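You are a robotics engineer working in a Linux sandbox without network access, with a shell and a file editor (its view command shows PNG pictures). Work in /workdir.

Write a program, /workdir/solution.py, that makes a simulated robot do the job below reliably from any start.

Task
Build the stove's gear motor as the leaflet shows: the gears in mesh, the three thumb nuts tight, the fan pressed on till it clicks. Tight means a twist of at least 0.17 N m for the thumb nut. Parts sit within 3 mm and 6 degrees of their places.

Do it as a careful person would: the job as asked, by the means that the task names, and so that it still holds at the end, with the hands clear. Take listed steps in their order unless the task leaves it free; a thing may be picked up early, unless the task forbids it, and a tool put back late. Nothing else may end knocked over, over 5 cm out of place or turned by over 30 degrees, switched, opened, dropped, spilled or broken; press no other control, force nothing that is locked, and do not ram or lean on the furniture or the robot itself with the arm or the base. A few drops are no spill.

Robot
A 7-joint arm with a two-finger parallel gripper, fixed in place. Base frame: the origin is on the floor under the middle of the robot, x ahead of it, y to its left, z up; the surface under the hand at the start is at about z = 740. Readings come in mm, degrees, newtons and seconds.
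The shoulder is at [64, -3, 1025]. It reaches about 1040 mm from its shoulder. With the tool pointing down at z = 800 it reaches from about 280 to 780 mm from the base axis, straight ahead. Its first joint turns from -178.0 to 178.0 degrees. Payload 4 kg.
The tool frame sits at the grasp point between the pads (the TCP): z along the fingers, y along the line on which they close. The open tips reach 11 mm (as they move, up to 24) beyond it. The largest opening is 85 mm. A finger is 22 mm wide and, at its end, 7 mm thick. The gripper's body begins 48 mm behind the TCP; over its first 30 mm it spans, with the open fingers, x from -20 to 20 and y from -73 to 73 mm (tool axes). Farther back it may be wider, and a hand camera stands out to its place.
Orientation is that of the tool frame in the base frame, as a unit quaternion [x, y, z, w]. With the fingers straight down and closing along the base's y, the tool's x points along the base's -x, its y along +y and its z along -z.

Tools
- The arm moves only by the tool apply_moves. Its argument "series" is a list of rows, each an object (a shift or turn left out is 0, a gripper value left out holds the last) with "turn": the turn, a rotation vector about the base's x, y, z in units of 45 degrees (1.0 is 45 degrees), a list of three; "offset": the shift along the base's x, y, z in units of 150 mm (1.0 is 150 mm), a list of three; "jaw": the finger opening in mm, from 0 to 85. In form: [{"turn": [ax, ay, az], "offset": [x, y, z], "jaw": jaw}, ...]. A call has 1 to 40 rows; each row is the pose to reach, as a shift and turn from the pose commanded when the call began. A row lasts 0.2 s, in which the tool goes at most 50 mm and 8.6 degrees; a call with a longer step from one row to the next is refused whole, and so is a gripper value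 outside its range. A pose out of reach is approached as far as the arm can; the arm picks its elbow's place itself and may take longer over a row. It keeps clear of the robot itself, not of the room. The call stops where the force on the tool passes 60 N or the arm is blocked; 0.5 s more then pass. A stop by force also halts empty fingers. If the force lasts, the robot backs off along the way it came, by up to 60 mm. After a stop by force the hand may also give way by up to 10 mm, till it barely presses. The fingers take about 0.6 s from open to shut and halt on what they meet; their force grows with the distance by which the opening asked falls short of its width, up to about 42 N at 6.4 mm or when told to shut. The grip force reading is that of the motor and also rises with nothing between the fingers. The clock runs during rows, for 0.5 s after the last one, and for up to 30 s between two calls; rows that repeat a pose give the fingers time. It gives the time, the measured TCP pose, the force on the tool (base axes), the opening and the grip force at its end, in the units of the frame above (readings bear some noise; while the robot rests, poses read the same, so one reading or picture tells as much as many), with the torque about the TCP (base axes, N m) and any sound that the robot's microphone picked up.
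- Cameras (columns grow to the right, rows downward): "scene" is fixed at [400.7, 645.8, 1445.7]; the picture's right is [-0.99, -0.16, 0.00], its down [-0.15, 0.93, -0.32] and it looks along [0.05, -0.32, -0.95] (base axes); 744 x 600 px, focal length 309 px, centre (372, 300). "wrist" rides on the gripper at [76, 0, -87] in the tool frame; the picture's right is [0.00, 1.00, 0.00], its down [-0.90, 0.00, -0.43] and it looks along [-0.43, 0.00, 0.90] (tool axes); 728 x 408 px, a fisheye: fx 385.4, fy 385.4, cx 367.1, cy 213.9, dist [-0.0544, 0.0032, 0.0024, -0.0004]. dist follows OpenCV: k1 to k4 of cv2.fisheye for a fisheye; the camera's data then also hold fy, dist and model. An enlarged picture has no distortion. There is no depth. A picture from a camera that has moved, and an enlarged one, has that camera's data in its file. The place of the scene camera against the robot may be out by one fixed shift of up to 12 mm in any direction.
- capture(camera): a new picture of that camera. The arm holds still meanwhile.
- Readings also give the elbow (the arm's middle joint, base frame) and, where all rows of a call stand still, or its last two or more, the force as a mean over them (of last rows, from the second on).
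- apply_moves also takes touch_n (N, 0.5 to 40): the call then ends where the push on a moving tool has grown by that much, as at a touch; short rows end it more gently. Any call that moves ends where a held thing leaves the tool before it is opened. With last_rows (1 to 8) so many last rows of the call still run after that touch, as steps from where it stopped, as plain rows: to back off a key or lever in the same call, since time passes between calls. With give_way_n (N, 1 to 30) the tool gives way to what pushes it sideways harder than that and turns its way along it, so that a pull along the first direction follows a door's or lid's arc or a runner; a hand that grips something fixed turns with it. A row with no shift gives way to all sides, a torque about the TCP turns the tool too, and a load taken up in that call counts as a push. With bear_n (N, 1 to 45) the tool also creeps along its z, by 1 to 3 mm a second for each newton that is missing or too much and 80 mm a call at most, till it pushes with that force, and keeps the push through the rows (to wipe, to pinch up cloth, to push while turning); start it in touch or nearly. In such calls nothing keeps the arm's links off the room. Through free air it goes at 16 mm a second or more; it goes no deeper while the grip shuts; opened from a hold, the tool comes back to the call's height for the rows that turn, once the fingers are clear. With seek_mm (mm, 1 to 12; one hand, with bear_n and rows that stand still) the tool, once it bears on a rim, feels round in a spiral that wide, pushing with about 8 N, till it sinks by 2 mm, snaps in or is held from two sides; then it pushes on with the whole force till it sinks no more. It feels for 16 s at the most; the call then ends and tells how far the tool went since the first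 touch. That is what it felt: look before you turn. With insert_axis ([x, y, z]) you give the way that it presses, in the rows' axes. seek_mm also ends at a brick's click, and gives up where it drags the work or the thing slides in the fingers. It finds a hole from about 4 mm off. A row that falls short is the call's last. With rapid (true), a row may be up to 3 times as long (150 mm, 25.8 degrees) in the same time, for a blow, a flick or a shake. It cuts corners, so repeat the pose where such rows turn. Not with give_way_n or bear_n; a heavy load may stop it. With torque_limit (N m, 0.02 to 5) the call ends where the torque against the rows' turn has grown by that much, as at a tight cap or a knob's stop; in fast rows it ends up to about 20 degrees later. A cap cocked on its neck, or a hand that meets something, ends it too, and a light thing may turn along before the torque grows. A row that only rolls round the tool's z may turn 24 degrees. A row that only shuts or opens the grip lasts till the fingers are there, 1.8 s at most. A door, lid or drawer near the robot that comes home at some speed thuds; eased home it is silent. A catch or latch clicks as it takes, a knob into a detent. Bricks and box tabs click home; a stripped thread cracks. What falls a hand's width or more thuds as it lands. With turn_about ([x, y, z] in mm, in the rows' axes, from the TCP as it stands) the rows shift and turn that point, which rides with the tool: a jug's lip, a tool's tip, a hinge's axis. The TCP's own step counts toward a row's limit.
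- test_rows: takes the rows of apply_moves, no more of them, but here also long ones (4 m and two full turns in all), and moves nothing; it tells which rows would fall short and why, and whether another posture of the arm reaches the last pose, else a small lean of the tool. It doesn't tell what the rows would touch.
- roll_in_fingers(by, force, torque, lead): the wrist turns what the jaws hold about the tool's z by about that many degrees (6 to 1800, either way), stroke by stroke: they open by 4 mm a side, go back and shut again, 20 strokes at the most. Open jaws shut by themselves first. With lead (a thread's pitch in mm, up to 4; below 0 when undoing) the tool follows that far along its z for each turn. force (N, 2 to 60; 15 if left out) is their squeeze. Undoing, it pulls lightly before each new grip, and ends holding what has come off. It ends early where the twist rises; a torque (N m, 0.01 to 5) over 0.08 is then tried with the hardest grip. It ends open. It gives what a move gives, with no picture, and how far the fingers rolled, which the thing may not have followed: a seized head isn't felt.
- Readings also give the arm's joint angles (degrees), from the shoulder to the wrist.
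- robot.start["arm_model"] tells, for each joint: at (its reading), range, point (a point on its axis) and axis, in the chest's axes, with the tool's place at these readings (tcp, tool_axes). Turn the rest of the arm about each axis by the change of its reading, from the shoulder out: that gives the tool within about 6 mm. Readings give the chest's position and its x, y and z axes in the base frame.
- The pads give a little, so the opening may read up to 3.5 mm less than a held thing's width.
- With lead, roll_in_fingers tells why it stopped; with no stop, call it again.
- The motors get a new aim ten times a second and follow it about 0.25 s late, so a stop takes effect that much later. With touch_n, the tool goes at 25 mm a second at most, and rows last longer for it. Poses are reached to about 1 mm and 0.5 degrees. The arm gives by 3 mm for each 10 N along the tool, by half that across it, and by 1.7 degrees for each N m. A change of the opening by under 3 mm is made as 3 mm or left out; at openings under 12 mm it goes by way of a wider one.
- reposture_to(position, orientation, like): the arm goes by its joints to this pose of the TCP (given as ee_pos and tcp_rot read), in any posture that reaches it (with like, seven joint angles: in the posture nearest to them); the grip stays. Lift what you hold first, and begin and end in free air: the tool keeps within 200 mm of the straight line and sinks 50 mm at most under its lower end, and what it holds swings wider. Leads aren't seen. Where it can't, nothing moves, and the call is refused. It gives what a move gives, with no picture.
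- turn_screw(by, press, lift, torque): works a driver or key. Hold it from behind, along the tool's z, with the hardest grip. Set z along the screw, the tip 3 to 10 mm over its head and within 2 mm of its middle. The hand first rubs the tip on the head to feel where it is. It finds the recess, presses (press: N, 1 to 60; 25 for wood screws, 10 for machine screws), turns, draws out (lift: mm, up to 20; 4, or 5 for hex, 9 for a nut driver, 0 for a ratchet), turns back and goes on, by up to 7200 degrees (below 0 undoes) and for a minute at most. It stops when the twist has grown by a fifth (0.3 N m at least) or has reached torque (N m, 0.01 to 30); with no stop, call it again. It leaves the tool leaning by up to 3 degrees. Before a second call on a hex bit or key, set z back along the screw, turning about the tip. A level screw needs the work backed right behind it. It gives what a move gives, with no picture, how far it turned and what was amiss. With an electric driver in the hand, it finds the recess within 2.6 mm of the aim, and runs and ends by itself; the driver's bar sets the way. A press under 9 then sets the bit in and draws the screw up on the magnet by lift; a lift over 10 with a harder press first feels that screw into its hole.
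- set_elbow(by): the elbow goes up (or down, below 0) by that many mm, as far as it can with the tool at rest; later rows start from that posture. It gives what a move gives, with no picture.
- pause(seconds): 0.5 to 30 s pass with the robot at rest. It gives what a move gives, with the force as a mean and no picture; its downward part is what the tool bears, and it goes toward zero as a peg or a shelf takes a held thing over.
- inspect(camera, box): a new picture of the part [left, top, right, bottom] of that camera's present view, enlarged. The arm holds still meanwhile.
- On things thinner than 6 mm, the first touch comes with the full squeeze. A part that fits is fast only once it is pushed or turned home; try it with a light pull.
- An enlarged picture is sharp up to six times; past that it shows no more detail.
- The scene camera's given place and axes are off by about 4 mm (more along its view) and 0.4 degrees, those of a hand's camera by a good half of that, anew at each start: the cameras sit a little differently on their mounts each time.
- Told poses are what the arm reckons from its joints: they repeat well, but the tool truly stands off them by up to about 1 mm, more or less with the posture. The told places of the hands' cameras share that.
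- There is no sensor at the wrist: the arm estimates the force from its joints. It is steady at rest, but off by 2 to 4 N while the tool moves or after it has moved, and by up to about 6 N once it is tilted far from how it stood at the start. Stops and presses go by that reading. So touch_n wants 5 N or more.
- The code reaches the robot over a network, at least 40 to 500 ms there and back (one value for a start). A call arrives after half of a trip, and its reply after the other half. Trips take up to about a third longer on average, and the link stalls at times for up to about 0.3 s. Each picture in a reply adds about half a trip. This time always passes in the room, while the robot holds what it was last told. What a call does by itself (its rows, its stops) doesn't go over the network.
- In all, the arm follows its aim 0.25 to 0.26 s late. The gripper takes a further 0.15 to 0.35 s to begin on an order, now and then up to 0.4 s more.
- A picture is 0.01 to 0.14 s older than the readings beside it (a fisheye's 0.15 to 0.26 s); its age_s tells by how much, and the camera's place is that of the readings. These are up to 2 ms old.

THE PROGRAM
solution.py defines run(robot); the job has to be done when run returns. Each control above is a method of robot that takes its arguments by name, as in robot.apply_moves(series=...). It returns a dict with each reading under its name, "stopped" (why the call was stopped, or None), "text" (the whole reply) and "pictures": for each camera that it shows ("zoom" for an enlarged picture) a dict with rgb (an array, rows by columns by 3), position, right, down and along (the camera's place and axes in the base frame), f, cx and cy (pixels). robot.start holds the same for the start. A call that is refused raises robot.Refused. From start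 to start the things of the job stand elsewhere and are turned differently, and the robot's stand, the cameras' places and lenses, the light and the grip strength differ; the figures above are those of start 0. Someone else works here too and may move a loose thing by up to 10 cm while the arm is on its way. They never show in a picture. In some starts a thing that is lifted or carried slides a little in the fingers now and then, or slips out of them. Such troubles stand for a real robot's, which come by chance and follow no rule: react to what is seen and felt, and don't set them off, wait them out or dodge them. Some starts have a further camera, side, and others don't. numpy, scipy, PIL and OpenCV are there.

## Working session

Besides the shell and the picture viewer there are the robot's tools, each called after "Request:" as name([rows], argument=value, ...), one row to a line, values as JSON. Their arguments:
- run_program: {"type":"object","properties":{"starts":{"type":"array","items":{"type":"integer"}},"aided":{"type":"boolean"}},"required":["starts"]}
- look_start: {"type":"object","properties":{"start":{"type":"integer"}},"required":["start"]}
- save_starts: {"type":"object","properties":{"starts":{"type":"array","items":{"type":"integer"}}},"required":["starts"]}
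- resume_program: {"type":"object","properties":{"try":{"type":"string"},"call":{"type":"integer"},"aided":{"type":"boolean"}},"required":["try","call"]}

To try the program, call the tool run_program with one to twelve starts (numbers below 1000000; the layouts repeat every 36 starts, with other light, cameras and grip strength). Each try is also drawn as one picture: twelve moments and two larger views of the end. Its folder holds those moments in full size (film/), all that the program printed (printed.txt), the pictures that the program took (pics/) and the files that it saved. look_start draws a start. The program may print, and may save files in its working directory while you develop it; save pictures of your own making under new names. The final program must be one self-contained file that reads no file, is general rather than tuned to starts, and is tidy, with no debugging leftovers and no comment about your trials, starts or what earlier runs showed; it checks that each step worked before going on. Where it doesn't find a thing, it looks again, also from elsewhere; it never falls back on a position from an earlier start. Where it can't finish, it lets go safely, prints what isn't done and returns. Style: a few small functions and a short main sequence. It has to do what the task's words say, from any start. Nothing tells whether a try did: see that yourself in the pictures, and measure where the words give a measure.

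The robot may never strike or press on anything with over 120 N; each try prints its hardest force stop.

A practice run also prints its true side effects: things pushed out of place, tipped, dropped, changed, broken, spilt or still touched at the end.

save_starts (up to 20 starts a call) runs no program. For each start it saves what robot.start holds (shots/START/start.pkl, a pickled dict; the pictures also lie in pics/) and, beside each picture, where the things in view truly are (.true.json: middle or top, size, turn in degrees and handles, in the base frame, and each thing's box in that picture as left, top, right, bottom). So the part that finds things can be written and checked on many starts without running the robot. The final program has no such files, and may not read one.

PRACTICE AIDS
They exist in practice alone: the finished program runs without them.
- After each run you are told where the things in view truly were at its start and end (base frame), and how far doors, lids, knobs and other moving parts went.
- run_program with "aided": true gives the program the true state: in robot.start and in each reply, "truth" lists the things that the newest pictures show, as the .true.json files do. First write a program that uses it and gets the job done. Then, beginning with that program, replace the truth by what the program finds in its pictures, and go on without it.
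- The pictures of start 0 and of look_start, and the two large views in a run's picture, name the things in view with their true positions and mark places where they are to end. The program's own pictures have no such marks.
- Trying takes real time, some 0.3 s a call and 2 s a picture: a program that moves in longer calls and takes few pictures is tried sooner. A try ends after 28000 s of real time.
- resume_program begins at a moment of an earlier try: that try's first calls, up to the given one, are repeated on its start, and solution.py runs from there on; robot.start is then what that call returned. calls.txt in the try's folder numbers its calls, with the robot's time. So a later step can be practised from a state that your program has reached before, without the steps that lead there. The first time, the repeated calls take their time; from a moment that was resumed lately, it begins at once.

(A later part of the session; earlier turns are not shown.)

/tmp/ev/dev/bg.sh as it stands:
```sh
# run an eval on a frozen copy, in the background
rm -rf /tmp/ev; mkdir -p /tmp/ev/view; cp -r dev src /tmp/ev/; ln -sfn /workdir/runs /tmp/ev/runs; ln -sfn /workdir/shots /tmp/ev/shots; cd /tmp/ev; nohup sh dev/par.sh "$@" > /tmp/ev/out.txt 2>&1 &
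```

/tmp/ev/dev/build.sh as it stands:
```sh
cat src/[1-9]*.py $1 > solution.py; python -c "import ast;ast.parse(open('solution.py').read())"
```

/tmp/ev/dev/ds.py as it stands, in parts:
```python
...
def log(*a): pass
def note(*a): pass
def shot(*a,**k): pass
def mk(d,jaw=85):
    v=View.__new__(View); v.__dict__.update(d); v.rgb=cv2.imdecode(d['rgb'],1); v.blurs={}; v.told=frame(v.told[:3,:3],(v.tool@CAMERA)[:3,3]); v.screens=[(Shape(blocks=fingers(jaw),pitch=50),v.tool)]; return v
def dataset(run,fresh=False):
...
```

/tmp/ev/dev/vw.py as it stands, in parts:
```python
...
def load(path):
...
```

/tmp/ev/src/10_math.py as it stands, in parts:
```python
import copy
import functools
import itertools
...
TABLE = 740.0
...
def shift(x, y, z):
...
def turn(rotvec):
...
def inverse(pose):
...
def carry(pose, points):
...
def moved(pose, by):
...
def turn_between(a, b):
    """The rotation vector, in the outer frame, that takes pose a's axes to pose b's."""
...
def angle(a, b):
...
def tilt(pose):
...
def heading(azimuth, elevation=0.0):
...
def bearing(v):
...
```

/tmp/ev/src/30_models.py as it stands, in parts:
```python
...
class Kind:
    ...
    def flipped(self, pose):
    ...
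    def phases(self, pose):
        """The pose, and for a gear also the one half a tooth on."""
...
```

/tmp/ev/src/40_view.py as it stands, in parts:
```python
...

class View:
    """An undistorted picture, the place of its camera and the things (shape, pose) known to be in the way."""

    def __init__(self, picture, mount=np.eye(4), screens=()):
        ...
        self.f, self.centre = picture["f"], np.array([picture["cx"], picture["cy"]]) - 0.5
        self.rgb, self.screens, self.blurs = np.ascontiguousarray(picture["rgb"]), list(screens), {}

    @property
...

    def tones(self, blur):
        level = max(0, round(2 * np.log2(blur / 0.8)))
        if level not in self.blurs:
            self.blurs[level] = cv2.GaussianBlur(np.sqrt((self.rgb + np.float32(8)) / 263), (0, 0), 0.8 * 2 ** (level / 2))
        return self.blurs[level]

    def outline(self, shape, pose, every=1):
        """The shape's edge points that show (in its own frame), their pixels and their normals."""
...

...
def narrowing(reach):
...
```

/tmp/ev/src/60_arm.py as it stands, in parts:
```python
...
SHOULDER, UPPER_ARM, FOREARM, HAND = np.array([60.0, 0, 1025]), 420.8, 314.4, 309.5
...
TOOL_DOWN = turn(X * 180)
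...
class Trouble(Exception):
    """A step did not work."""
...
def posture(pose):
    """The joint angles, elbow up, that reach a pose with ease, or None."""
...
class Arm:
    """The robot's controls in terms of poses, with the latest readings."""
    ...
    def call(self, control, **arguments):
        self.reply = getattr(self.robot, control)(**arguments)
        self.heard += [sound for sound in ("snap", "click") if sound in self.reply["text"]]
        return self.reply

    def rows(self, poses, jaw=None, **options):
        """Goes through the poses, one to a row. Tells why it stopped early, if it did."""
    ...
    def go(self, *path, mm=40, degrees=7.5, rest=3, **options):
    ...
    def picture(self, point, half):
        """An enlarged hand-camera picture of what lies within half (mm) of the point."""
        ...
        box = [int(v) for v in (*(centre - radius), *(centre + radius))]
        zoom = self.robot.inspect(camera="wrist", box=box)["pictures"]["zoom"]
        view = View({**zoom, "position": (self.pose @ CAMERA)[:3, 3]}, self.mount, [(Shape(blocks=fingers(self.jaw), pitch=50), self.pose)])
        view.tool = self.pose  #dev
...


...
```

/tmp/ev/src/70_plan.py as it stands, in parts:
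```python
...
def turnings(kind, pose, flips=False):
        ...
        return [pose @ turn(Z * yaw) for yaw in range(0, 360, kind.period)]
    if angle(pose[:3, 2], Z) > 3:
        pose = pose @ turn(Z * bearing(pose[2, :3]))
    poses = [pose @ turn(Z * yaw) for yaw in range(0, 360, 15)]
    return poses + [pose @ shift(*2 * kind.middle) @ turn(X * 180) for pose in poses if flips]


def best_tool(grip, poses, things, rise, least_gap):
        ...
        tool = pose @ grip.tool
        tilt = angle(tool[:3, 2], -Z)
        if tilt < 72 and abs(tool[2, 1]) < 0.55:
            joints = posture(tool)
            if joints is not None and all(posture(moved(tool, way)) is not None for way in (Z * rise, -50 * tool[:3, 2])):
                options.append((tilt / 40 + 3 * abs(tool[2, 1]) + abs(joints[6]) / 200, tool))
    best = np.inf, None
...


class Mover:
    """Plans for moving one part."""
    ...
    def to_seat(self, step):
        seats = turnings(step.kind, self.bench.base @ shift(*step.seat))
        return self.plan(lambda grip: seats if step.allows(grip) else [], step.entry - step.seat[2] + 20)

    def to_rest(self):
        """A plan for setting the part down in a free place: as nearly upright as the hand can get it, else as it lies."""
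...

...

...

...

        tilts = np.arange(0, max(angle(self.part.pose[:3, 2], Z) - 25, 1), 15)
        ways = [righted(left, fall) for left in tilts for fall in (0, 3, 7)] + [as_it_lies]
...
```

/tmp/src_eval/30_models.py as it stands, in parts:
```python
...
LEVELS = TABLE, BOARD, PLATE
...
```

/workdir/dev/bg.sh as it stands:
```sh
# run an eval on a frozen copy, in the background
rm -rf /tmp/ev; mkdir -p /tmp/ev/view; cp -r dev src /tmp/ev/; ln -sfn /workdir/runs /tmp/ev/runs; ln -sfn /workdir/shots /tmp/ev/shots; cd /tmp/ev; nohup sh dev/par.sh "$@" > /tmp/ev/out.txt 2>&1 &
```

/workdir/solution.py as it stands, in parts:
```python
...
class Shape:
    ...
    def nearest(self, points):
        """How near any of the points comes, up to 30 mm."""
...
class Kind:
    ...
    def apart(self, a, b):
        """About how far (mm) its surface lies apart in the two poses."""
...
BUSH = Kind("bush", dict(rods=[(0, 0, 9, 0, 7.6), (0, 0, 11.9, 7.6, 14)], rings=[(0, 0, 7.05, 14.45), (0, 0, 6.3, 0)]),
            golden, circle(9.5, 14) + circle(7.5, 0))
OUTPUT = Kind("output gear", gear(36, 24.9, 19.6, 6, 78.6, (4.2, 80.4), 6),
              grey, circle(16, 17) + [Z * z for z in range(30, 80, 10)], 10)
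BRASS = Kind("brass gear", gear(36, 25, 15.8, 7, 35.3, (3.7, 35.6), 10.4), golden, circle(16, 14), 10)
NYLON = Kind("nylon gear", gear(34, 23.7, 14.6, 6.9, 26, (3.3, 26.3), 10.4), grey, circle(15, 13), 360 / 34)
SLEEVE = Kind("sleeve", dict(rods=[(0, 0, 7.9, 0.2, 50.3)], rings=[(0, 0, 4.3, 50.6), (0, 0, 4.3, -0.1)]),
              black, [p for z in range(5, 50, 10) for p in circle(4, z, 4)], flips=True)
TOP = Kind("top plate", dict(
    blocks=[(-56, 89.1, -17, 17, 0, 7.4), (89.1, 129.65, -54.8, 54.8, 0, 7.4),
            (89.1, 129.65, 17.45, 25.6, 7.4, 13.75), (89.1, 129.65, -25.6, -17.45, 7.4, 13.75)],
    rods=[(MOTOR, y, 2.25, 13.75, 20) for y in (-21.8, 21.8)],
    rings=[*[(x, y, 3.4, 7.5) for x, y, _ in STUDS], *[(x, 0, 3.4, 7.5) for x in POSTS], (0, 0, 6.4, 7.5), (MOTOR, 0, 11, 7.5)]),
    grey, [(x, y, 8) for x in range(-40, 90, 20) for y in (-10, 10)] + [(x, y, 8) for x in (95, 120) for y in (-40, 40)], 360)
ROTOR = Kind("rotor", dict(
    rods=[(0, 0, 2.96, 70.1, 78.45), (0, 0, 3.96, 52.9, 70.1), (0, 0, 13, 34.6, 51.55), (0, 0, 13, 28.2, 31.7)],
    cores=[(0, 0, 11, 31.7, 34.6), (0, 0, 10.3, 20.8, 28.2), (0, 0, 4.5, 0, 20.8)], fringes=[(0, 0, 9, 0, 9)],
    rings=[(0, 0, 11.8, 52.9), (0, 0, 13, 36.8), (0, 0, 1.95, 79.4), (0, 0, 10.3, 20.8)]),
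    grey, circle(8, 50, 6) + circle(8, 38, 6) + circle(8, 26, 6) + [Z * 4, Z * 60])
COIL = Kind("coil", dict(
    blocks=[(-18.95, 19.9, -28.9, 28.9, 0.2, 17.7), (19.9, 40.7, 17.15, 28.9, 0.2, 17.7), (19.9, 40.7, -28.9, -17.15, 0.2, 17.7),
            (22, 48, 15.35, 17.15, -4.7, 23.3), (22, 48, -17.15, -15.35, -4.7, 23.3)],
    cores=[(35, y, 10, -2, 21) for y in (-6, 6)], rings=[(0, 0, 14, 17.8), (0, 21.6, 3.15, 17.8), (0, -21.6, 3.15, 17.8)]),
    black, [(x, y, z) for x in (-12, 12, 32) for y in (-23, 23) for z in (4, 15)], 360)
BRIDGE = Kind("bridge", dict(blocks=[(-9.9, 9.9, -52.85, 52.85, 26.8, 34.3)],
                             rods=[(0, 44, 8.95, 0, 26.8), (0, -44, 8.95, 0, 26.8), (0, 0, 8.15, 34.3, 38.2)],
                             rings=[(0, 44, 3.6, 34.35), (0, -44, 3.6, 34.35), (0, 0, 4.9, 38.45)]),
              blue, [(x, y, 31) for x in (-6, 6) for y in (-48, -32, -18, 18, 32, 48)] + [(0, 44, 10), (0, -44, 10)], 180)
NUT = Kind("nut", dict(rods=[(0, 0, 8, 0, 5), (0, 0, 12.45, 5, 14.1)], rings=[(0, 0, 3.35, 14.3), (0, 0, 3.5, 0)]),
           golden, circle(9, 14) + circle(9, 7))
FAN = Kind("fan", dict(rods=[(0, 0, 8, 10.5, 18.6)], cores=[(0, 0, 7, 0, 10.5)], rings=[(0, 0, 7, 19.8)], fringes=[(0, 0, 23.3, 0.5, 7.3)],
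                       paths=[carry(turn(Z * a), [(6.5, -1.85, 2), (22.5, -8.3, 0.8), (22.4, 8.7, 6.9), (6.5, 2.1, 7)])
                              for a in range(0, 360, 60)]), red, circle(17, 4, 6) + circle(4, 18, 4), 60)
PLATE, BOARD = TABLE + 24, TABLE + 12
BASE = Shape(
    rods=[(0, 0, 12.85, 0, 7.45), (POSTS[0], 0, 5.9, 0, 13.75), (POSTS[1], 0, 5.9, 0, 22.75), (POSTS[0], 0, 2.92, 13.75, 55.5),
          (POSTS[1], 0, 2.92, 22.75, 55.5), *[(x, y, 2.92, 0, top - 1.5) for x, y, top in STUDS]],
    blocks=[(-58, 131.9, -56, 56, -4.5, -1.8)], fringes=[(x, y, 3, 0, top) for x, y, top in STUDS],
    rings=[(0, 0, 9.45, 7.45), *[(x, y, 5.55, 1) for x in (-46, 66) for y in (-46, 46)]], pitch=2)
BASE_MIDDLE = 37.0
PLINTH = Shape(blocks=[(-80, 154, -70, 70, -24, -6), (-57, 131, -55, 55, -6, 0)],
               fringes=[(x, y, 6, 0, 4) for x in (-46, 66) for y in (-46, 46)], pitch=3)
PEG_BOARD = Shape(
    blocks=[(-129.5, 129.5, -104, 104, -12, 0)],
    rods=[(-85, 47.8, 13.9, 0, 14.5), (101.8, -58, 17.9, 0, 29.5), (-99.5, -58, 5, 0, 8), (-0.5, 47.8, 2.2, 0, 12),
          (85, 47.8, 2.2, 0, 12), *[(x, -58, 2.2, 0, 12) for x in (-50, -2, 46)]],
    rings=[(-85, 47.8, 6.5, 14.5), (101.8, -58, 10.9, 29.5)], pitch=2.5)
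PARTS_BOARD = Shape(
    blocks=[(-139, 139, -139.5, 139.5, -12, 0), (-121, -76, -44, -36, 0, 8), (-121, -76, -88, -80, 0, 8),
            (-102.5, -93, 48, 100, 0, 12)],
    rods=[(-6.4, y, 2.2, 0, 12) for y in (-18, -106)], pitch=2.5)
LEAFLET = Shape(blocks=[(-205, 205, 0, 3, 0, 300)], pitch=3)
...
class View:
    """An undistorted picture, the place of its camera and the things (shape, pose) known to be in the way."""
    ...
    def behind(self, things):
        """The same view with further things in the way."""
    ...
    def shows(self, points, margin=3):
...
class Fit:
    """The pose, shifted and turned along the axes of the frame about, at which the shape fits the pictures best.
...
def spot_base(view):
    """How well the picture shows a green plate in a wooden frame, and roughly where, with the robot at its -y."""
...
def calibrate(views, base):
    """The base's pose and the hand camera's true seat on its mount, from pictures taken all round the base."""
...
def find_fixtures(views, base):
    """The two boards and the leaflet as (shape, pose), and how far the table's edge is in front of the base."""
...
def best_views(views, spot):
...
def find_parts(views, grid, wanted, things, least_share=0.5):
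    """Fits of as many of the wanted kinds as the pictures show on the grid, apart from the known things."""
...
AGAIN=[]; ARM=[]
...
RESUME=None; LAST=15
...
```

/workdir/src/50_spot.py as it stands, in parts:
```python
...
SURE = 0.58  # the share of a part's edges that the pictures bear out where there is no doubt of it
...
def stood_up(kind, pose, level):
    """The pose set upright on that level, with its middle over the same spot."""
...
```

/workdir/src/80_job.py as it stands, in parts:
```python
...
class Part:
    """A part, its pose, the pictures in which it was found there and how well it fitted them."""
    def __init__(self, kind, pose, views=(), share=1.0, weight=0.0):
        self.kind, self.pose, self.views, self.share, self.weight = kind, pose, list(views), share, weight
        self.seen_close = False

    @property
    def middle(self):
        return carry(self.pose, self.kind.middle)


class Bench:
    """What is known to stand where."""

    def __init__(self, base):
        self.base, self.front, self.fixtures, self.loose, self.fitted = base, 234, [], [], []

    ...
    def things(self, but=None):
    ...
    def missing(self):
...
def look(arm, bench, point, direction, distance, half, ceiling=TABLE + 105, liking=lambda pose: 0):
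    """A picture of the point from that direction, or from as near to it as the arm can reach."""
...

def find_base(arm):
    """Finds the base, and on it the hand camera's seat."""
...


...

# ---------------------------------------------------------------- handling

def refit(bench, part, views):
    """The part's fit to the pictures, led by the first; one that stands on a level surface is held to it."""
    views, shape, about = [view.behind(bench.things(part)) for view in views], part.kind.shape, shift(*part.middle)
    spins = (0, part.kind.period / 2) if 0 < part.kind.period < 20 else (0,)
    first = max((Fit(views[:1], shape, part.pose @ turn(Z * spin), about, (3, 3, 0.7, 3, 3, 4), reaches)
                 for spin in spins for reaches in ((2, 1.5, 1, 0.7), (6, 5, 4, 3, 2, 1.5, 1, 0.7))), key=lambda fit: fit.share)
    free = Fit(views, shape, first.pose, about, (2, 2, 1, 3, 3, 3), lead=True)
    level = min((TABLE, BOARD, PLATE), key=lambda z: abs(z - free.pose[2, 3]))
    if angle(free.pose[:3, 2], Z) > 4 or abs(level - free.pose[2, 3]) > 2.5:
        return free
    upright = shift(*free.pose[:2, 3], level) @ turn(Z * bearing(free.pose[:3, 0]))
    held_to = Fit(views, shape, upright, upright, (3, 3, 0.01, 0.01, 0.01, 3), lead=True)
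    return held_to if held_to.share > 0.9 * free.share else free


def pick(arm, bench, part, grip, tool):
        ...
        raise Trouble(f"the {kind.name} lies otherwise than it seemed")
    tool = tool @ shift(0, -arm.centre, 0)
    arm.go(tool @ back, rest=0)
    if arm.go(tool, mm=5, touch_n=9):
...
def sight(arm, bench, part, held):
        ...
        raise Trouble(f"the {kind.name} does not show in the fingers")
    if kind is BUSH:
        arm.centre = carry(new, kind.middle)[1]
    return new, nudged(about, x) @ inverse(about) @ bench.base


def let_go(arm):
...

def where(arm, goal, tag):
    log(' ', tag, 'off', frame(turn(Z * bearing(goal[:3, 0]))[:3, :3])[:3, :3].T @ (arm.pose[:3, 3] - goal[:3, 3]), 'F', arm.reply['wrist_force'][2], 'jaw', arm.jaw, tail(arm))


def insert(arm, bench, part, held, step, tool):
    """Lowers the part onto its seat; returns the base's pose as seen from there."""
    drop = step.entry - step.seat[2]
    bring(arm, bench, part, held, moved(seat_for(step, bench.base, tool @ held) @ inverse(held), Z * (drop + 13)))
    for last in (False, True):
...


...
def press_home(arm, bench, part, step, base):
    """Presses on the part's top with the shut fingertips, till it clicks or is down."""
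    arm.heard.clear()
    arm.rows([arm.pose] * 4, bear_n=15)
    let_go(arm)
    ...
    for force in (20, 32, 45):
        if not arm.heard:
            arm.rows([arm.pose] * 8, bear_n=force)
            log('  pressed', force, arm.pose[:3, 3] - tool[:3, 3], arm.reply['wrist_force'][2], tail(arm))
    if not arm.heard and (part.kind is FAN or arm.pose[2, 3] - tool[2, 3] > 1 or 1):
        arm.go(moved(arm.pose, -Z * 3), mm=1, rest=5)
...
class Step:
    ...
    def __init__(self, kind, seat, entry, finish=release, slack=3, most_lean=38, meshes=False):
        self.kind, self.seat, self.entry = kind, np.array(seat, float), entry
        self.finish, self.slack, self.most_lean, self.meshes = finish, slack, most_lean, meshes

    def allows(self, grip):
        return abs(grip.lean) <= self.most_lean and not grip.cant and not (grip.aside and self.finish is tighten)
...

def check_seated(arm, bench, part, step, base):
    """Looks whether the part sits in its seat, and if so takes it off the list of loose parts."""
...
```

```bash
cd /workdir; python - <<'E'
s=open('src/80_job.py').read()
def swap(start,end,new):
    global s
    a=s.index(start); b=s.index(end,a) if end else len(s)
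    s=s[:a]+new+s[b:]
s=s.replace('''        self.seen_close = False
''','')
s=s.replace('''        return carry(self.pose, self.kind.middle)
''','''        return carry(self.pose, self.kind.middle)

    @property
    def doubtful(self):
        """Whether it has been seen only from afar, and fitted badly or does not stand upright."""
        far = all(np.linalg.norm(view.eye - self.middle) > 350 for view in self.views)
        return far and (self.share < SURE + 0.04 or tilt(self.pose) > 12)
''',1)
s=s.replace('''self.base, self.front, self.fixtures, self.loose, self.fitted = base, 234, [], [], []''','''self.base, self.front, self.fixtures, self.loose, self.fitted, self.slant = base, 0, [], [], [], 0''')
swap('def find_base(','# ---------------------------------------------------------------- handling','''def unfold(arm, azimuth):
    """Brings the arm, elbow up, into the posture that all later moves start from."""
    home = moved(turn(Z * azimuth) @ TOOL_DOWN, SHOULDER * (1, 1, 0) + heading(azimuth) * 430 + Z * 1040)
    with contextlib.suppress(Trouble):
        arm.call("reposture_to", position=home[:3, 3].tolist(), like=posture(home).tolist(),
                 orientation=Rotation.from_matrix(home[:3, :3]).as_quat().tolist())


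def find_base(arm):
    """Finds the base, by the scene camera or else by looking round, and on it the hand camera's seat."""
    score, spotted = spot_base(View(arm.robot.start["pictures"]["scene"]))
    guesses = [spotted] * 2 * int(score > 0.2) + [turn(Z * azimuth) @ shift(560, 0, PLATE) for azimuth in (0, 40, 80, -40, -80)]
    unfold(arm, bearing(guesses[0][:3, 3] - SHOULDER))
    for guess in guesses:
        for overview in look(arm, Bench(guess), guess[:3, 3], Z, 420, 220, TABLE + 200):
            score, rough = spot_base(overview)
            if score > 0.45:
                middle, azimuth = carry(rough, (BASE_MIDDLE, 0, 30)), bearing(rough[:3, 3] - SHOULDER)
                views = [view for round_by, elevation in ((0, 72), (100, 55), (-100, 55), (165, 50))
                         for view in look(arm, Bench(rough), middle, heading(azimuth + round_by, elevation), 305, 115, TABLE + 170)]
                base, mount = calibrate(views, rough)
                note('cal', views)  #dev
                log('cal', score, base[:3, 3], mount[:3, 3], Fit(views, BASE, base, base, [0.01] * 6).shares)  #dev
                if Fit(views, BASE, base, base, [0.01] * 6).share > 0.6:
                    arm.mount = mount
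                    return Bench(base)
    raise Trouble("the base is not to be seen")


def survey(arm, bench):
    """Pictures of the whole table, each piece from two opposite sides; other sides the next time."""
    along, across = bench.base[:3, 0], bench.base[:3, 1]
    spots = [carry(bench.base, (BASE_MIDDLE + x * way, y, -12)) for y, way in ((-135, 1), (100, -1)) for x in (-400, -135, 135, 400)]
    aslant = 0.34 * heading(bearing(along) + bench.slant)
    bench.slant += 50
    return [view for spot in spots for side in (-1, 1)
            for view in look(arm, bench, spot, Z + side * aslant, 400, 165, TABLE + 185,
                             lambda pose: 9 * pose[:3, 1] @ along - 9 * abs(pose[:3, 1] @ across))]


def look_round(arm, bench, point, distance):
    """Pictures from three sides of what lies under the point; other sides the next time."""
    over_base = PLINTH.distance(carry(inverse(bench.base), point)[None] * (1, 1, 0))[0] < 30
    spot = np.r_[point[:2], PLATE + 50 if over_base else BOARD]
    bench.slant += 50
    return [view for side in (0, 120, 240)
            for view in look(arm, bench, spot, heading(bench.slant + side, 66), distance, 0.42 * distance, spot[2] + 105)]


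def take_stock(bench, views):
    """Brings the list of loose parts into line with the pictures."""
    note('again', views)  #dev
    for part in list(bench.loose):
        near = [view for view in best_views(views, part.middle) if view.shows(carry(part.pose, part.kind.shape.hull)).all()]
        if len(near) > 1:
            fit = refit(bench, part, near)
            if fit.share < 0.4 or part.kind.apart(fit.pose, part.pose) > 5:
                log(' gone', part.kind.name, fit.share, part.kind.apart(fit.pose, part.pose))  #dev
                bench.loose.remove(part)
    n = len(bench.loose)  #dev
    find_parts(bench, views)
    for part in bench.loose[n:]: log(' found', part.kind.name, part.share, 'at', part.middle, 'tilt', tilt(part.pose), truly(part))  #dev


def look_for(arm, bench, kind, point):
    """Looks close by that point, then farther round, then all over the table, till no part of that kind is missing."""
    for distance in (270, 420, None, None):
        if kind in bench.missing():
            take_stock(bench, look_round(arm, bench, point, distance) if distance else survey(arm, bench))


def look_again(arm, bench, part):
    bench.loose.remove(part)
    look_for(arm, bench, part.kind, part.middle)


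def settle_doubts(arm, bench):
    for _ in range(10):
        for part in [part for part in bench.loose if part.doubtful][:1]:
            log(' doubt', part.kind.name)  #dev
            look_again(arm, bench, part)


''')
s=s.replace('''    spins = (0, part.kind.period / 2) if 0 < part.kind.period < 20 else (0,)
    first = max((Fit(views[:1], shape, part.pose @ turn(Z * spin), about, (3, 3, 0.7, 3, 3, 4), reaches)
                 for spin in spins for reaches in ((2, 1.5, 1, 0.7), (6, 5, 4, 3, 2, 1.5, 1, 0.7))), key=lambda fit: fit.share)''',
'''    first = max((Fit(views[:1], shape, pose, about, (3, 3, 0.7, 3, 3, 4), narrowing(reach))
                 for pose in part.kind.phases(part.pose) for reach in (2, 6)), key=lambda fit: fit.share)''')
s=s.replace('''    level = min((TABLE, BOARD, PLATE), key=lambda z: abs(z - free.pose[2, 3]))
    if angle(free.pose[:3, 2], Z) > 4 or''','''    level = min(LEVELS, key=lambda z: abs(z - free.pose[2, 3]))
    if tilt(free.pose) > 4 or''')
s=s.replace('''    upright = shift(*free.pose[:2, 3], level) @ turn(Z * bearing(free.pose[:3, 0]))
''','''    upright = stood_up(part.kind, free.pose, level)
''')
s=s.replace('''    tool = tool @ shift(0, -arm.centre, 0)
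''','').replace('''    if kind is BUSH:
        arm.centre = carry(new, kind.middle)[1]
''','')
s=s.replace('''    arm.heard.clear()
    arm.rows([arm.pose] * 4, bear_n=15)''','''    arm.rows([arm.pose] * 4, bear_n=15)''')
s=s.replace("if not arm.heard and (part.kind is FAN or arm.pose[2, 3] - tool[2, 3] > 1 or 1):","if not arm.heard:")
swap('def check_seated(',None,'''def seen_on_seat(bench, part, step, base, views):
    """The part's best fit on its seat, or anywhere above it where it could have stuck."""
    kind, seat = part.kind, seat_for(step, base, part.pose)
    views = [view.behind(bench.things(part)) for view in views]
    yaws = np.arange(0, kind.period, max(5, kind.period / 6)) if 0 < kind.period < 180 else [0]
    fits = [Fit(views, kind.shape, moved(seat, Z * up) @ turn(Z * yaw), seat, (0.25, 0.25, 3, 0.3, 0.3, 5 if kind.period < 180 else 0.3))
            for up in np.arange(0, step.drop + 2, 3.5) for yaw in yaws]
    return max(fits, key=lambda fit: fit.share)


def check_seated(arm, bench, part, step, base):
    """Looks whether the part sits in its seat, and if so takes it off the list of loose parts."""
    kind, seat = part.kind, seat_for(step, base, part.pose)
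    view = arm.picture(carry(seat, kind.middle), max(45, kind.size / 2 + 12))
    shot('seated', view, arm, bench, kind=kind.name, pose=seat, base=base)  #dev
    fit = seen_on_seat(bench, part, step, base, [view])
    if fit.share < 0.4 or abs(fit.pose[2, 3] - seat[2, 3]) > 2:
        log(' seated?', fit.share, fit.pose[2, 3] - seat[2, 3])  #dev
        base = bench.base
        fit = seen_on_seat(bench, part, step, base, look_round(arm, bench, seat[:3, 3], 270))
    part.pose, part.views = bench.base @ inverse(base) @ fit.pose, []
    log(' seated share', fit.share, 'off', fit.pose[2, 3] - seat[2, 3], truly(part))  #dev
    if fit.share < 0.33 or abs(fit.pose[2, 3] - seat[2, 3]) > 2.2:
        raise Trouble(f"the {kind.name} does not show in its seat")
    bench.loose.remove(part)
    bench.fitted.append(part)


def move(arm, bench, part, step):
    """Brings the part to the step's seat; or else, or with no step, to a free place where it can be taken better."""
    mover = Mover(bench, part)
    direct = step and mover.to_seat(step)
    grip, start, end = direct or mover.to_rest() or (None,) * 3
    if grip is None:
        raise Trouble(f"there is no way to take the {part.kind.name}")
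    held, base = pick(arm, bench, part, grip, start), bench.base
    if part.kind.flips and (end @ held)[2, 2] < 0:
        held = part.kind.flipped(held)
    try:
        if not direct:
            return set_down(arm, bench, part, held, end)
        if step.finish is release or step.offset(bench, part) > 2.5:
            base = insert(arm, bench, part, held, step, end)
    except Trouble:
        part.pose = arm.pose @ held
        if arm.holds:
            log('  putting back')  #dev
            set_down(arm, bench, part, held, start, high=True)
        raise
    step.finish(arm, bench, part, step, base)
    check_seated(arm, bench, part, step, base)


def attempt(arm, bench, part, step=None):
    """Moves the part, and unless it then sits in its seat, looks where it has got to."""
    try:
        move(arm, bench, part, step)
    except Trouble as trouble:
        log('TROUBLE', trouble, 'jaw', arm.jaw, 'at', arm.pose[:3, 3], 't', arm.reply['time'])  #dev
        print(f"{trouble}; looking again")
        let_go(arm)
    if part in bench.loose and step and step.offset(bench, part) < 25:
        views = look_round(arm, bench, part.middle, 270)
        fit = seen_on_seat(bench, part, step, bench.base, views)
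        log(' on seat?', fit.share, fit.pose[2, 3] - PLATE - step.seat[2])  #dev
        if fit.share > 0.45:
            part.pose, part.views, part.share = fit.pose, views, fit.share
            return
    if part in bench.loose:
        look_again(arm, bench, part)
    settle_doubts(arm, bench)


def clear_site(arm, bench):
    """Sets aside the parts that lie on the base, or so near that the build would hem them in."""
    for _ in range(6):
        near = [part for part in bench.loose if part.kind is not STEPS[0].kind
                and PLINTH.nearest(carry(inverse(bench.base), carry(part.pose, part.kind.shape.hull)) * (1, 1, 0) - Z * 10) < 15]
        near = [part for part in near if Mover(bench, part).to_rest()]
        if not near:
            break
        log('== aside', near[0].kind.name, carry(inverse(bench.base), near[0].middle))  #dev
        attempt(arm, bench, near[0])


def assemble(arm, bench, step):
    """Does one step of the leaflet, in as many attempts as it takes."""
    begin_step(arm, bench, step)  #dev
    done = len(bench.fitted)
    arm.heard.clear()
    for _ in range(10):
        if not any(part.kind is step.kind for part in bench.loose):
            look_for(arm, bench, step.kind, bench.base[:3, 3])
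            settle_doubts(arm, bench)
        parts = [part for part in bench.loose if part.kind is step.kind]
        if not parts:
            raise Trouble(f"no {step.kind.name} is to be seen")
        attempt(arm, bench, min(parts, key=lambda part: step.offset(bench, part) / 1000 - abs(part.pose[2, 2])), step)
        if len(bench.fitted) > done:
            return
    raise Trouble(f"the {step.kind.name} could not be put in")


def run(robot):
    arm, left = Arm(robot), list(STEPS)
    try:
        bench = find_base(arm)
        ARM[:] = arm, bench  #dev
        views = survey(arm, bench)
        bench.fixtures, bench.front = find_fixtures(views, bench.base)
        take_stock(bench, views)
        settle_doubts(arm, bench)
        clear_site(arm, bench)
        while left:
            assemble(arm, bench, left[0])
            left.pop(0)
        print("The gear motor is built.")
    except Trouble as trouble:
        print(f"Stopped: {trouble}. Not done: {', '.join(step.kind.name for step in left)}.")
        log('STOPPED', trouble)  #dev
    with contextlib.suppress(Trouble):
        arm.go(moved(arm.pose, Z * 60))
''')
s=s.replace('''        self.kind, self.seat, self.entry = kind, np.array(seat, float), entry
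''','''        self.kind, self.seat, self.drop = kind, np.array(seat, float), entry - seat[2]
''').replace('''    def allows(self, grip):''','''    def offset(self, bench, part):
        """How far the part is to the side of its seat."""
        return np.linalg.norm((carry(inverse(bench.base) @ part.pose, 0 * Z) - self.seat)[:2])

    def allows(self, grip):''')
s=s.replace('''    drop = step.entry - step.seat[2]
''','''    drop = step.drop
''')
import re
s='\n'.join(l+'  #dev' if re.match(r"\s*(log|shot|note|where|TWIST_TEST)\(",l) and not l.endswith('#dev') else l for l in s.split('\n'))
a=s.index('def where('); b=s.index('def insert(')
s=s[:a]+s[b:]
open('src/80_job.py','w').write(s)
s=open('src/70_plan.py').read()
s=s.replace('step.entry - step.seat[2] + 20','step.drop + 20').replace('angle(pose[:3, 2], Z) > 3','tilt(pose) > 3').replace('pose @ shift(*2 * kind.middle) @ turn(X * 180) for pose in poses if flips','kind.flipped(pose) for pose in poses if flips')
s=s.replace('''        tilt = angle(tool[:3, 2], -Z)
        if tilt < 72''','''        slope = 180 - tilt(tool)
        if slope < 72''').replace('(tilt / 40 +','(slope / 40 +').replace('angle(self.part.pose[:3, 2], Z) - 25','tilt(self.part.pose) - 25')
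open('src/70_plan.py','w').write(s)
s=open('src/60_arm.py').read()
s=s.replace('''        self.reply = getattr(self.robot, control)(**arguments)
''','''        try:
            self.reply = getattr(self.robot, control)(**arguments)
        except self.robot.Refused as refusal:
            raise Trouble(f"{control} was refused: {refusal}") from None
''')
s='\n'.join(l+'  #dev' if re.match(r"\s*(log|shot|note|where|TWIST_TEST)\(",l) and not l.endswith('#dev') else l for l in s.split('\n'))
s=s.replace('''        zoom = self.robot.inspect(camera="wrist", box=box)["pictures"]["zoom"]
''','''        zoom = self.robot.inspect(camera="wrist", box=box)["pictures"]["zoom"]
''')
open('src/60_arm.py','w').write(s)
s=open('src/10_math.py').read()
s=s.replace('import copy\n','import contextlib\nimport copy\n')
open('src/10_math.py','w').write(s)
E
cat > dev/r3.py <<'E'

import pickle, time, traceback, os
N={'flanged bush':BUSH,'output gear':OUTPUT,'brass gear':BRASS,'nylon gear':NYLON,'spacer sleeve':SLEEVE,'top plate':TOP,'motor rotor':ROTOR,'motor coil':COIL,'bearing bridge':BRIDGE,'thumb nut':NUT,'cooling fan':FAN}
KN={k.name:k for k in N.values()}
LOG=open('log.txt','w'); DATA={}; STATES=[]; SHOTS=[]; AGAIN=[]; ARM=[]; TRUTH={}; CALLS=[0]
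def log(*a):
    def f(v):
        if isinstance(v,(float,np.floating)): return f'{v:.2f}'
        if isinstance(v,(np.ndarray,list)): return '('+' '.join(f'{x:.1f}' if abs(x)>=1 else f'{x:.2f}' for x in np.ravel(v))+')'
        return str(v).replace('the force on the tool changed by as much as was asked','TOUCH').split('; the commanded')[0].replace('stopped in ','')
    LOG.write(' '.join(map(f,a))+'\n'); LOG.flush()
def tail(arm): return ' | '.join(l for l in arm.reply['text'].split('\n') if l.split(':')[0] not in ('time','ee_pos','tcp_rot','wrist_force','ft_torque','grip_width','grasp_force','joint angles','elbow','chest position','chest axes','mean force','truth') and not l.startswith(('joints allow','stopped in')))
def where(arm, goal, tag):
    log(' ', tag, 'off', turn(Z * bearing(goal[:3, 0]))[:3, :3].T @ (arm.pose[:3, 3] - goal[:3, 3]), 'F', arm.reply['wrist_force'][2], 'jaw', arm.jaw, tail(arm))
def DEBUG(*a): pass
def plain(v):
    d=dict(v.__dict__); d['screens']=None; d['rgb']=cv2.imencode('.png',v.rgb)[1]; d['blurs']={}; return d
def state(arm,bench):
    return dict(mount=arm.mount,base=bench.base,front=bench.front,slant=bench.slant,fixtures=[p for _,p in bench.fixtures],loose=[(p.kind.name,p.pose) for p in bench.loose],fitted=[(p.kind.name,p.pose) for p in bench.fitted],time=arm.reply['time'],call=CALLS[0])
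def note(tag,views):
    if tag=='cal': DATA['cal']=[plain(v) for v in views]
    else:
        if 'survey' not in DATA: DATA['survey']=[plain(v) for v in views]; DATA['base']=ARM[1].base
        else: AGAIN.append(dict(views=[plain(v) for v in views],state=state(*ARM),truth=TRUTH.get('now')))
def shot(tag,view,arm,bench,**k):
    SHOTS.append(dict(tag=tag,view=plain(view),jaw=arm.jaw,state=state(arm,bench),truth=TRUTH.get('now'),**k))
def truly(part):
    c=[t for t in (TRUTH.get('now') or [])+(TRUTH.get('all') or []) if N.get(t['name']) is part.kind]
    if not c: return ''
    t=min(c,key=lambda t:np.linalg.norm(part.middle-t['centre'])); d=part.middle-t['centre']
    return f"[err {d[0]:.0f} {d[1]:.0f} {d[2]:.0f} t{t['tilt']}]"
def begin_step(arm,bench,step):
    arm.rows([arm.pose]); STATES.append(state(arm,bench)); log('== step',STEPS.index(step),step.kind.name,'t',arm.reply['time'],'call',CALLS[0])
def TWIST_TEST(arm,step):
    if not TWIST or not TRUTH.get('now'): return
    def yaw():
        p=carry(ARM[1].base,step.seat); arm.picture(p,40); t=min((t for t in TRUTH['now'] if t['name']=='thumb nut'),key=lambda t:np.linalg.norm(p-t['centre']),default=None); return t and t.get('yaw')
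    out=[yaw()]; arm.grip(0)
    for k in range(3):
        for _ in range(4): arm.rows([arm.pose@turn(Z*4)]*4); out.append(arm.reply['ft_torque'][2])
        out.append(f'[{yaw()}]')
    log('  twist test',*out,tail(arm)); arm.grip(arm.jaw+9)
class Spy:
    def __init__(s,robot): s.r=robot
    def __getattr__(s,n):
        a=getattr(s.r,n)
        if n in('start','Refused'): return a
        def call(**k):
            r=a(**k); CALLS[0]+=1
            if n=='inspect' and r.get('truth'): TRUTH['now']=r['truth']; TRUTH['all']=r['truth']+[t for t in TRUTH.get('all',[])][:60]
            if 'heard' in r['text'] and n!='inspect': log('  HEARD',[l for l in r['text'].split('\n') if 'heard' in l][0])
            return r
        return call
TWIST=True; RESUME=None
real_run=run
def resumed(robot):
    robot.start['pictures']={'wrist':pickle.load(open('/workdir/shots/0/start.pkl','rb'))['pictures']['wrist']}
    arm=Arm(robot); S=pickle.load(open(f'/workdir/runs/{RESUME}/states.pkl','rb')); s=min(S,key=lambda s:abs(s['time']-arm.reply['time']))
    arm.mount=s['mount']; b=Bench(s['base']); b.fixtures=list(zip((PEG_BOARD,PARTS_BOARD,LEAFLET),s['fixtures'])); b.front=s['front']; b.slant=s['slant']; CALLS[0]=s['call']
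    b.loose=[Part(KN[n],p) for n,p in s['loose']]; b.fitted=[Part(KN[n],p) for n,p in s['fitted']]; ARM[:]=arm,b; DATA['survey']=None
    for step in STEPS[len(b.fitted):LAST]: assemble(arm,b,step)
LAST=15
def run(robot):
    DATA['truth']=robot.start.get('truth')
    try: (resumed if RESUME else real_run)(Spy(robot))
    except Exception as e:
        log('Error',traceback.format_exc()[-500:].replace('; the commanded','')); print('FAILED',e)
    log('END cpu',time.process_time())
    for n,d in(('data',DATA),('states',STATES),('shots',SHOTS),('again',AGAIN)): pickle.dump(d,open(n+'.pkl','wb'))
E
sed -i 's/^def note(\*a): pass/def note(*a): pass\ndef truly(*a): pass\ndef DEBUG(*a): pass/' dev/ds.py
sh dev/build.sh dev/r3.py; python -m pyflakes solution.py 2>/dev/null | head; grep -n "angle(.*\[:3, 2\], Z)" src/*.py | cut -c1-120; cat /tmp/ev/view/o?.txt; df -h /workdir | tail -1; du -sh runs
```

```text
src/10_math.py:63:    return angle(pose[:3, 2], Z)
src/80_job.py:201:    log('pick', kind.name, 'grip', grip.point, grip.lean, 'share', fit.shares, 'moved', kind.apart(fit
src/80_job.py:263:    log(' set down', part.middle, 'tilt', angle(part.pose[:3, 2], Z), 'off', arm.pose[2, 3] - tool[2, 
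011_start0 15 60s sp [16, 0]
011_start10 15 96s sp [45, 1] rej:bridge 0.48
/dev/vda        252G  3.4G   78G   5% /
1.8G	runs
```

```bash
cd /workdir; cat /tmp/ev/view/o?.txt; ps aux | grep t8.py | head -3
```

```text
011_start0 15 60s sp [16, 0]
011_start10 15 96s sp [45, 1] rej:bridge 0.48
agent     5571  0.0  0.1   5260  4144 ?        S    20:57   0:00 sh dev/par.sh dev/t8.py 0 1
agent     5575  0.0  0.0   5260  2008 ?        S    20:57   0:00 sh dev/par.sh dev/t8.py 0 1
```

Request:
run_program(starts=[40], aided=true)

```text
start 40: the program ran to its end; ended at 1801 s after 595 calls; force stops 0; side effects: none; picture: runs/019_start40/film.png
truly, at the start (base frame, mm): flanged bush middle [565.0, 29.0, 747.0], turned 121.0 degrees; output gear middle [565.0, -304.0, 792.0], turned 106.0 degrees; brass gear middle [767.0, -108.0, 758.0], turned 105.0 degrees; nylon gear middle [699.0, -265.0, 753.0], turned -39.0 degrees; spacer sleeve middle [395.0, -118.0, 765.0], turned -40.0 degrees; spacer sleeve middle [492.0, -51.0, 765.0], turned 91.0 degrees; spacer sleeve middle [348.0, -280.0, 765.0], turned 14.0 degrees; motor rotor middle [373.0, -168.0, 780.0], turned -58.0 degrees; top plate middle [222.0, -674.0, 775.0], turned -144.0 degrees; motor coil middle [449.0, -489.0, 761.0], turned -37.0 degrees; bearing bridge middle [252.0, -294.0, 759.0], turned -107.0 degrees; thumb nut middle [154.0, -439.0, 747.0], turned -166.0 degrees; thumb nut middle [62.0, -726.0, 759.0], turned 156.0 degrees; thumb nut middle [59.0, -447.0, 747.0], turned -15.0 degrees; cooling fan middle [-17.0, -598.0, 762.0], turned 93.0 degrees
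truly, at the end (base frame, mm): output gear middle [427.0, -365.0, 806.0], turned 86.0 degrees; brass gear middle [402.0, -390.0, 796.0], turned 9.0 degrees; nylon gear middle [376.0, -416.0, 801.0], turned -61.0 degrees; spacer sleeve middle [321.0, -409.0, 789.0], turned 30.0 degrees; spacer sleeve middle [458.0, -333.0, 789.0], turned 60.0 degrees; motor rotor middle [352.0, -440.0, 835.0], turned -62.0 degrees; top plate middle [401.0, -391.0, 826.0], turned -135.0 degrees; motor coil middle [342.0, -450.0, 839.0], turned -135.0 degrees; bearing bridge middle [353.0, -440.0, 842.0], turned -135.0 degrees; thumb nut middle [458.0, -334.0, 830.0], turned -152.0 degrees; thumb nut middle [321.0, -408.0, 865.0], turned -146.0 degrees; thumb nut middle [384.0, -471.0, 865.0], turned 11.0 degrees; cooling fan middle [352.0, -440.0, 876.0], turned 135.0 degrees; gear motor leaflet middle [591.0, -649.0, 873.0], turned -139.0 degrees; parts board middle [154.0, -634.0, 752.0], turned -144.0 degrees; peg board middle [584.0, -154.0, 761.0], turned -135.0 degrees
The gear motor is built.
```

```bash
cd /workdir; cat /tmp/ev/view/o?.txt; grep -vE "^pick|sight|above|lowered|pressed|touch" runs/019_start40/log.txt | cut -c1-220
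```

```text
011_start0 15 60s sp [16, 0]
011_start13 15 77s sp [16, 0]
011_start21 15 71s sp [16, 0]
011_start27 15 119s sp [41, 26] MISS sleeve t64 FALSE sleeve 0.64 t86 near sleeve 6 low:bush 0.57 rej:bush 0.57 rej:sleeve 0.47 rej:sleeve 0.57 rej:sleeve 0.57 rej:bush 0.57 rej:bush 0.57 rej:bush 0.57 rej:bush 0.57 rej:bush 0.57 rej:bush 0.57
011_start31 15 58s sp [15, 0]
011_start4 15 73s sp [18, 0]
012_start24 15 73s sp [15, 0]
012_start8 15 76s sp [15, 0]
013_start3 15 66s sp [17, 0]
016_start18 15 66s sp [16, 0]
017_start40 15 58s sp [16, 0]
017_start45 15 61s sp [17, 0]
017_start61 15 80s sp [15, 0] MISS nylon gear t6 FALSE nylon gear 0.63 t102 near bush 105
017_start65 15 57s sp [17, 0]
011_start10 15 96s sp [45, 1] rej:bridge 0.48
011_start2 15 56s sp [15, 0]
011_start22 15 80s sp [30, 0] FALSE bush 0.78 t0 near rotor 69 rej:bush 0.54 rej:bush 0.51 rej:bush 0.50 rej:bush 0.54
011_start29 15 79s sp [24, 0]
011_start35 15 74s sp [18, 0]
011_start7 15 68s sp [18, 0] rej:nylon gear 0.56
012_start5 15 73s sp [16, 0]
013_start12 15 71s sp [16, 0] rej:bridge 0.48
013_start8 15 73s sp [15, 0]
017_start38 15 66s sp [15, 0]
017_start43 15 69s sp [18, 0]
017_start46 15 97s sp [45, 1] rej:sleeve 0.49 rej:bridge 0.49 rej:bridge 0.50 rej:bridge 0.50 rej:bridge 0.49
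017_start62 15 79s sp [15, 0]
cal 0.81 (428.0 -363.7 764.0) (-3.2 2.5 -0.88) (0.89 0.88 0.88 0.91)
 found bush 0.81 at (564.4 30.9 747.3) tilt 177.12 [err -1 2 0 t180]
 found rotor 0.77 at (372.9 -166.4 779.7) tilt 0.00 [err -0 2 -0 t0]
 found coil 0.79 at (450.1 -487.5 760.1) tilt 10.64 [err 1 2 -1 t11]
 found top plate 0.85 at (223.0 -674.0 774.0) tilt 0.00 [err 1 -0 -1 t0]
 found bridge 0.88 at (252.0 -293.4 759.2) tilt 0.00 [err 0 1 0 t0]
 found output gear 0.82 at (565.7 -302.4 792.2) tilt 0.00 [err 1 2 0 t0]
 found nut 0.79 at (154.5 -438.5 746.4) tilt 3.07 [err 0 1 -1 t0]
 found brass gear 0.87 at (766.8 -106.4 757.8) tilt 0.00 [err -0 2 -0 t0]
 found fan 0.78 at (-16.9 -598.1 761.9) tilt 0.00 [err 0 -0 -0 t0]
 found nut 0.80 at (59.9 -447.1 747.1) tilt 0.00 [err 1 -0 0 t0]
 found sleeve 0.89 at (395.2 -116.7 765.2) tilt 0.00 [err 0 1 0 t0]
 found sleeve 0.88 at (492.1 -49.4 765.3) tilt 0.00 [err 0 2 0 t0]
 found sleeve 0.92 at (348.3 -279.2 765.2) tilt 0.00 [err 0 1 0 t0]
 found nylon gear 0.71 at (699.9 -263.7 753.2) tilt 0.00 [err 1 1 0 t0]
 found nut 0.73 at (62.4 -726.0 759.1) tilt 0.00 [err 0 -0 0 t0]
 doubt bush
 found bush 0.78 at (564.8 30.3 747.0) tilt 178.20 [err -0 1 -0 t180]
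== aside coil (72.0 103.1 -3.9)
 set down (551.9 -205.5 766.5) tilt 0.05 off 0.61 None
 found coil 0.78 at (550.4 -204.1 765.9) tilt 8.28 [err 0 1 -0 t8]
== step 0 bush t 281.40 call 124
 set down (608.2 48.9 752.1) tilt 105.25 off -1.17 None
 found bush 0.80 at (610.4 58.9 750.2) tilt 67.58 [err -1 1 -1 t68]
  pushed (2.3 0.70 -0.08) 49.90 None 
 seated share 0.72 off -0.17 [err 1 1 -1 t0]
== step 1 output gear t 429.70 call 192
 seated share 0.84 off 0.14 [err 1 1 0 t0]
== step 2 brass gear t 469.80 call 211
 seated share 0.82 off 0.22 [err 1 1 -0 t0]
== step 3 nylon gear t 516.40 call 230
  twisted off (0.07 -0.25 0.23) F 5.90 jaw 13.70 
 seated share 0.60 off 0.93 [err 1 1 0 t0]
== step 4 sleeve t 577.60 call 252
 seated share 0.70 off 0.16 [err 1 1 0 t0]
== step 5 sleeve t 622.60 call 274
 seated share 0.77 off 1.11 [err 0 0 1 t0]
== step 6 sleeve t 671.40 call 296
 seated share 0.74 off -0.54 [err 1 1 -0 t0]
== step 7 top plate t 721.20 call 317
 seated share 0.66 off 0.28 [err 1 1 -1 t0]
== step 8 rotor t 788.10 call 338
  twisted off (0.24 -0.13 0.09) F 2.80 jaw 25.60 
 seated share 0.77 off -0.19 [err 1 1 -1 t0]
== step 9 coil t 835.40 call 360
 seated share 0.89 off 0.49 [err 1 2 -0 t0]
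== step 10 bridge t 881.50 call 381
 seated share 0.80 off -0.10 [err 0 1 0 t0]
== step 11 nut t 936.30 call 404
  roll -3.20 37.20 fingers rolled: 910.0 | strokes: 6
  roll -7.70 37.20 fingers rolled: 900.0 | strokes: 6
  roll -9.40 36.40 fingers rolled: 322.0 | strokes: 4 | stopped: the twist at the wrist rose to the torque asked for
  twist test -145.00 0.16 0.24 0.36 0.15 [-151.0] 0.16 0.05 0.08 -0.09 [-151.0] 0.19 0.29 0.40 0.14 [-152.0] 
 seated share 0.77 off -0.64 [err 1 1 -1 t0]
== step 12 nut t 1180.70 call 447
  roll -3.90 36.40 fingers rolled: 910.0 | strokes: 6
  roll -7.70 36.80 fingers rolled: 890.0 | strokes: 6
  roll -8.80 36.00 fingers rolled: 322.0 | strokes: 4 | stopped: the twist at the wrist rose to the torque asked for
  twist test 17.00 0.17 0.27 0.23 0.24 [12.0] 0.15 0.09 0.01 -0.14 [12.0] -0.03 0.14 0.30 0.03 [11.0] 
 seated share 0.80 off 0.94 [err 0 1 1 t0]
== step 13 nut t 1424.90 call 490
 set down (198.4 -361.2 747.5) tilt 0.59 off 0.25 None
 found nut 0.77 at (198.5 -361.0 748.1) tilt 2.66 [err 0 0 1 t0]
  roll -5.10 37.20 fingers rolled: 920.0 | strokes: 6
  roll -8.90 36.00 fingers rolled: 900.0 | strokes: 6
  roll -10.00 36.00 fingers rolled: 322.0 | strokes: 4 | stopped: the twist at the wrist rose to the torque asked for
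  twist test -139.00 0.15 0.03 0.21 0.17 [-145.0] 0.08 0.02 0.12 -0.08 [-145.0] -0.07 0.18 0.43 0.23 [-146.0] 
 seated share 0.76 off -0.13 [err 1 0 -1 t0]
== step 14 fan t 1734.80 call 563
  HEARD heard: snap
 seated share 0.81 off 0.01 [err 1 1 -1 t0]
END cpu 137.93
```

```bash
cd /workdir; free -m | head -2; python - <<'E'
s=open('src/40_view.py').read()
s=s.replace('''        self.rgb, self.screens, self.blurs = np.ascontiguousarray(picture["rgb"]), list(screens), {}
''','''        self.rgb, self.screens, self.original = np.ascontiguousarray(picture["rgb"]), list(screens), self
''')
a=s.index('    def tones(self'); b=s.index('    def outline(')
s=s[:a]+'''    def tones(self, blur):
        return blurred(self.original, max(0, round(2 * np.log2(blur / 0.8))))

'''+s[b:]
s=s.replace('''class View:''','''@functools.lru_cache(36)
def blurred(view, level):
    return cv2.GaussianBlur(np.sqrt((view.rgb + np.float32(8)) / 263), (0, 0), 0.8 * 2 ** (level / 2))


class View:''')
open('src/40_view.py','w').write(s)
s=open('dev/ds.py').read()
s=s.replace("v.blurs={}; v.told","v.original=v; v.told")
open('dev/ds.py','w').write(s)
s=open('dev/r3.py').read()
s=s.replace("d['blurs']={}","d['original']=None")
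a=s.index("    out=[yaw()]"); b=s.index("    log('  twist test'")
s=s[:a]+'''    if step is not STEPS[11]: return
    out=[yaw()]; z=arm.reply['ft_torque'][2]; arm.grip(0); p=arm.pose
    for k in range(8):
        arm.rows([arm.pose@turn(Z*2)]*5); out.append(f"{-turn_between(p,arm.pose)[2]:.0f}:{arm.reply['ft_torque'][2]:.2f}[{yaw()}]")
    out.append(f"open {z:.2f} grip {arm.reply['grasp_force']}")
'''+s[b:]
s=s.replace("log('END cpu',time.process_time())","import resource; log('END cpu',time.process_time(),'MB',resource.getrusage(0).ru_maxrss//1024)")
open('dev/r3.py','w').write(s)
E
/usr/bin/time -f '%M KB' python dev/t8.py 017_start61 2>&1 | tail -2; sh dev/build.sh dev/r3.py
```

```text
               total        used        free      shared  buff/cache   available
Mem:            3984         298        3763          13          93        3686
bash: line 178: /usr/bin/time: No such file or directory
```

```bash
cd /workdir; echo 'import resource; print(resource.getrusage(0).ru_maxrss//1024,"MB",[(p.kind.name,p.middle,p.share) for p in found if p.kind is NYLON],[c for k,c,t in D["parts"] if k is NYLON])' > /tmp/x.py; cat dev/t8.py /tmp/x.py > /tmp/t8x.py; OMP_NUM_THREADS=1 python /tmp/t8x.py 017_start61,017_start61 | tail -2; grep -rn "memory\|cpu" runs/019_start40/printed.txt | head -3
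```

```text
017_start61 15 71s sp [15, 0] MISS nylon gear t6 FALSE nylon gear 0.63 t102 near bush 105
609 MB [('nylon gear', array([497.86, 350.57, 782.57]), np.float64(0.6257256182209204))] [array([286., 663., 755.])]
```

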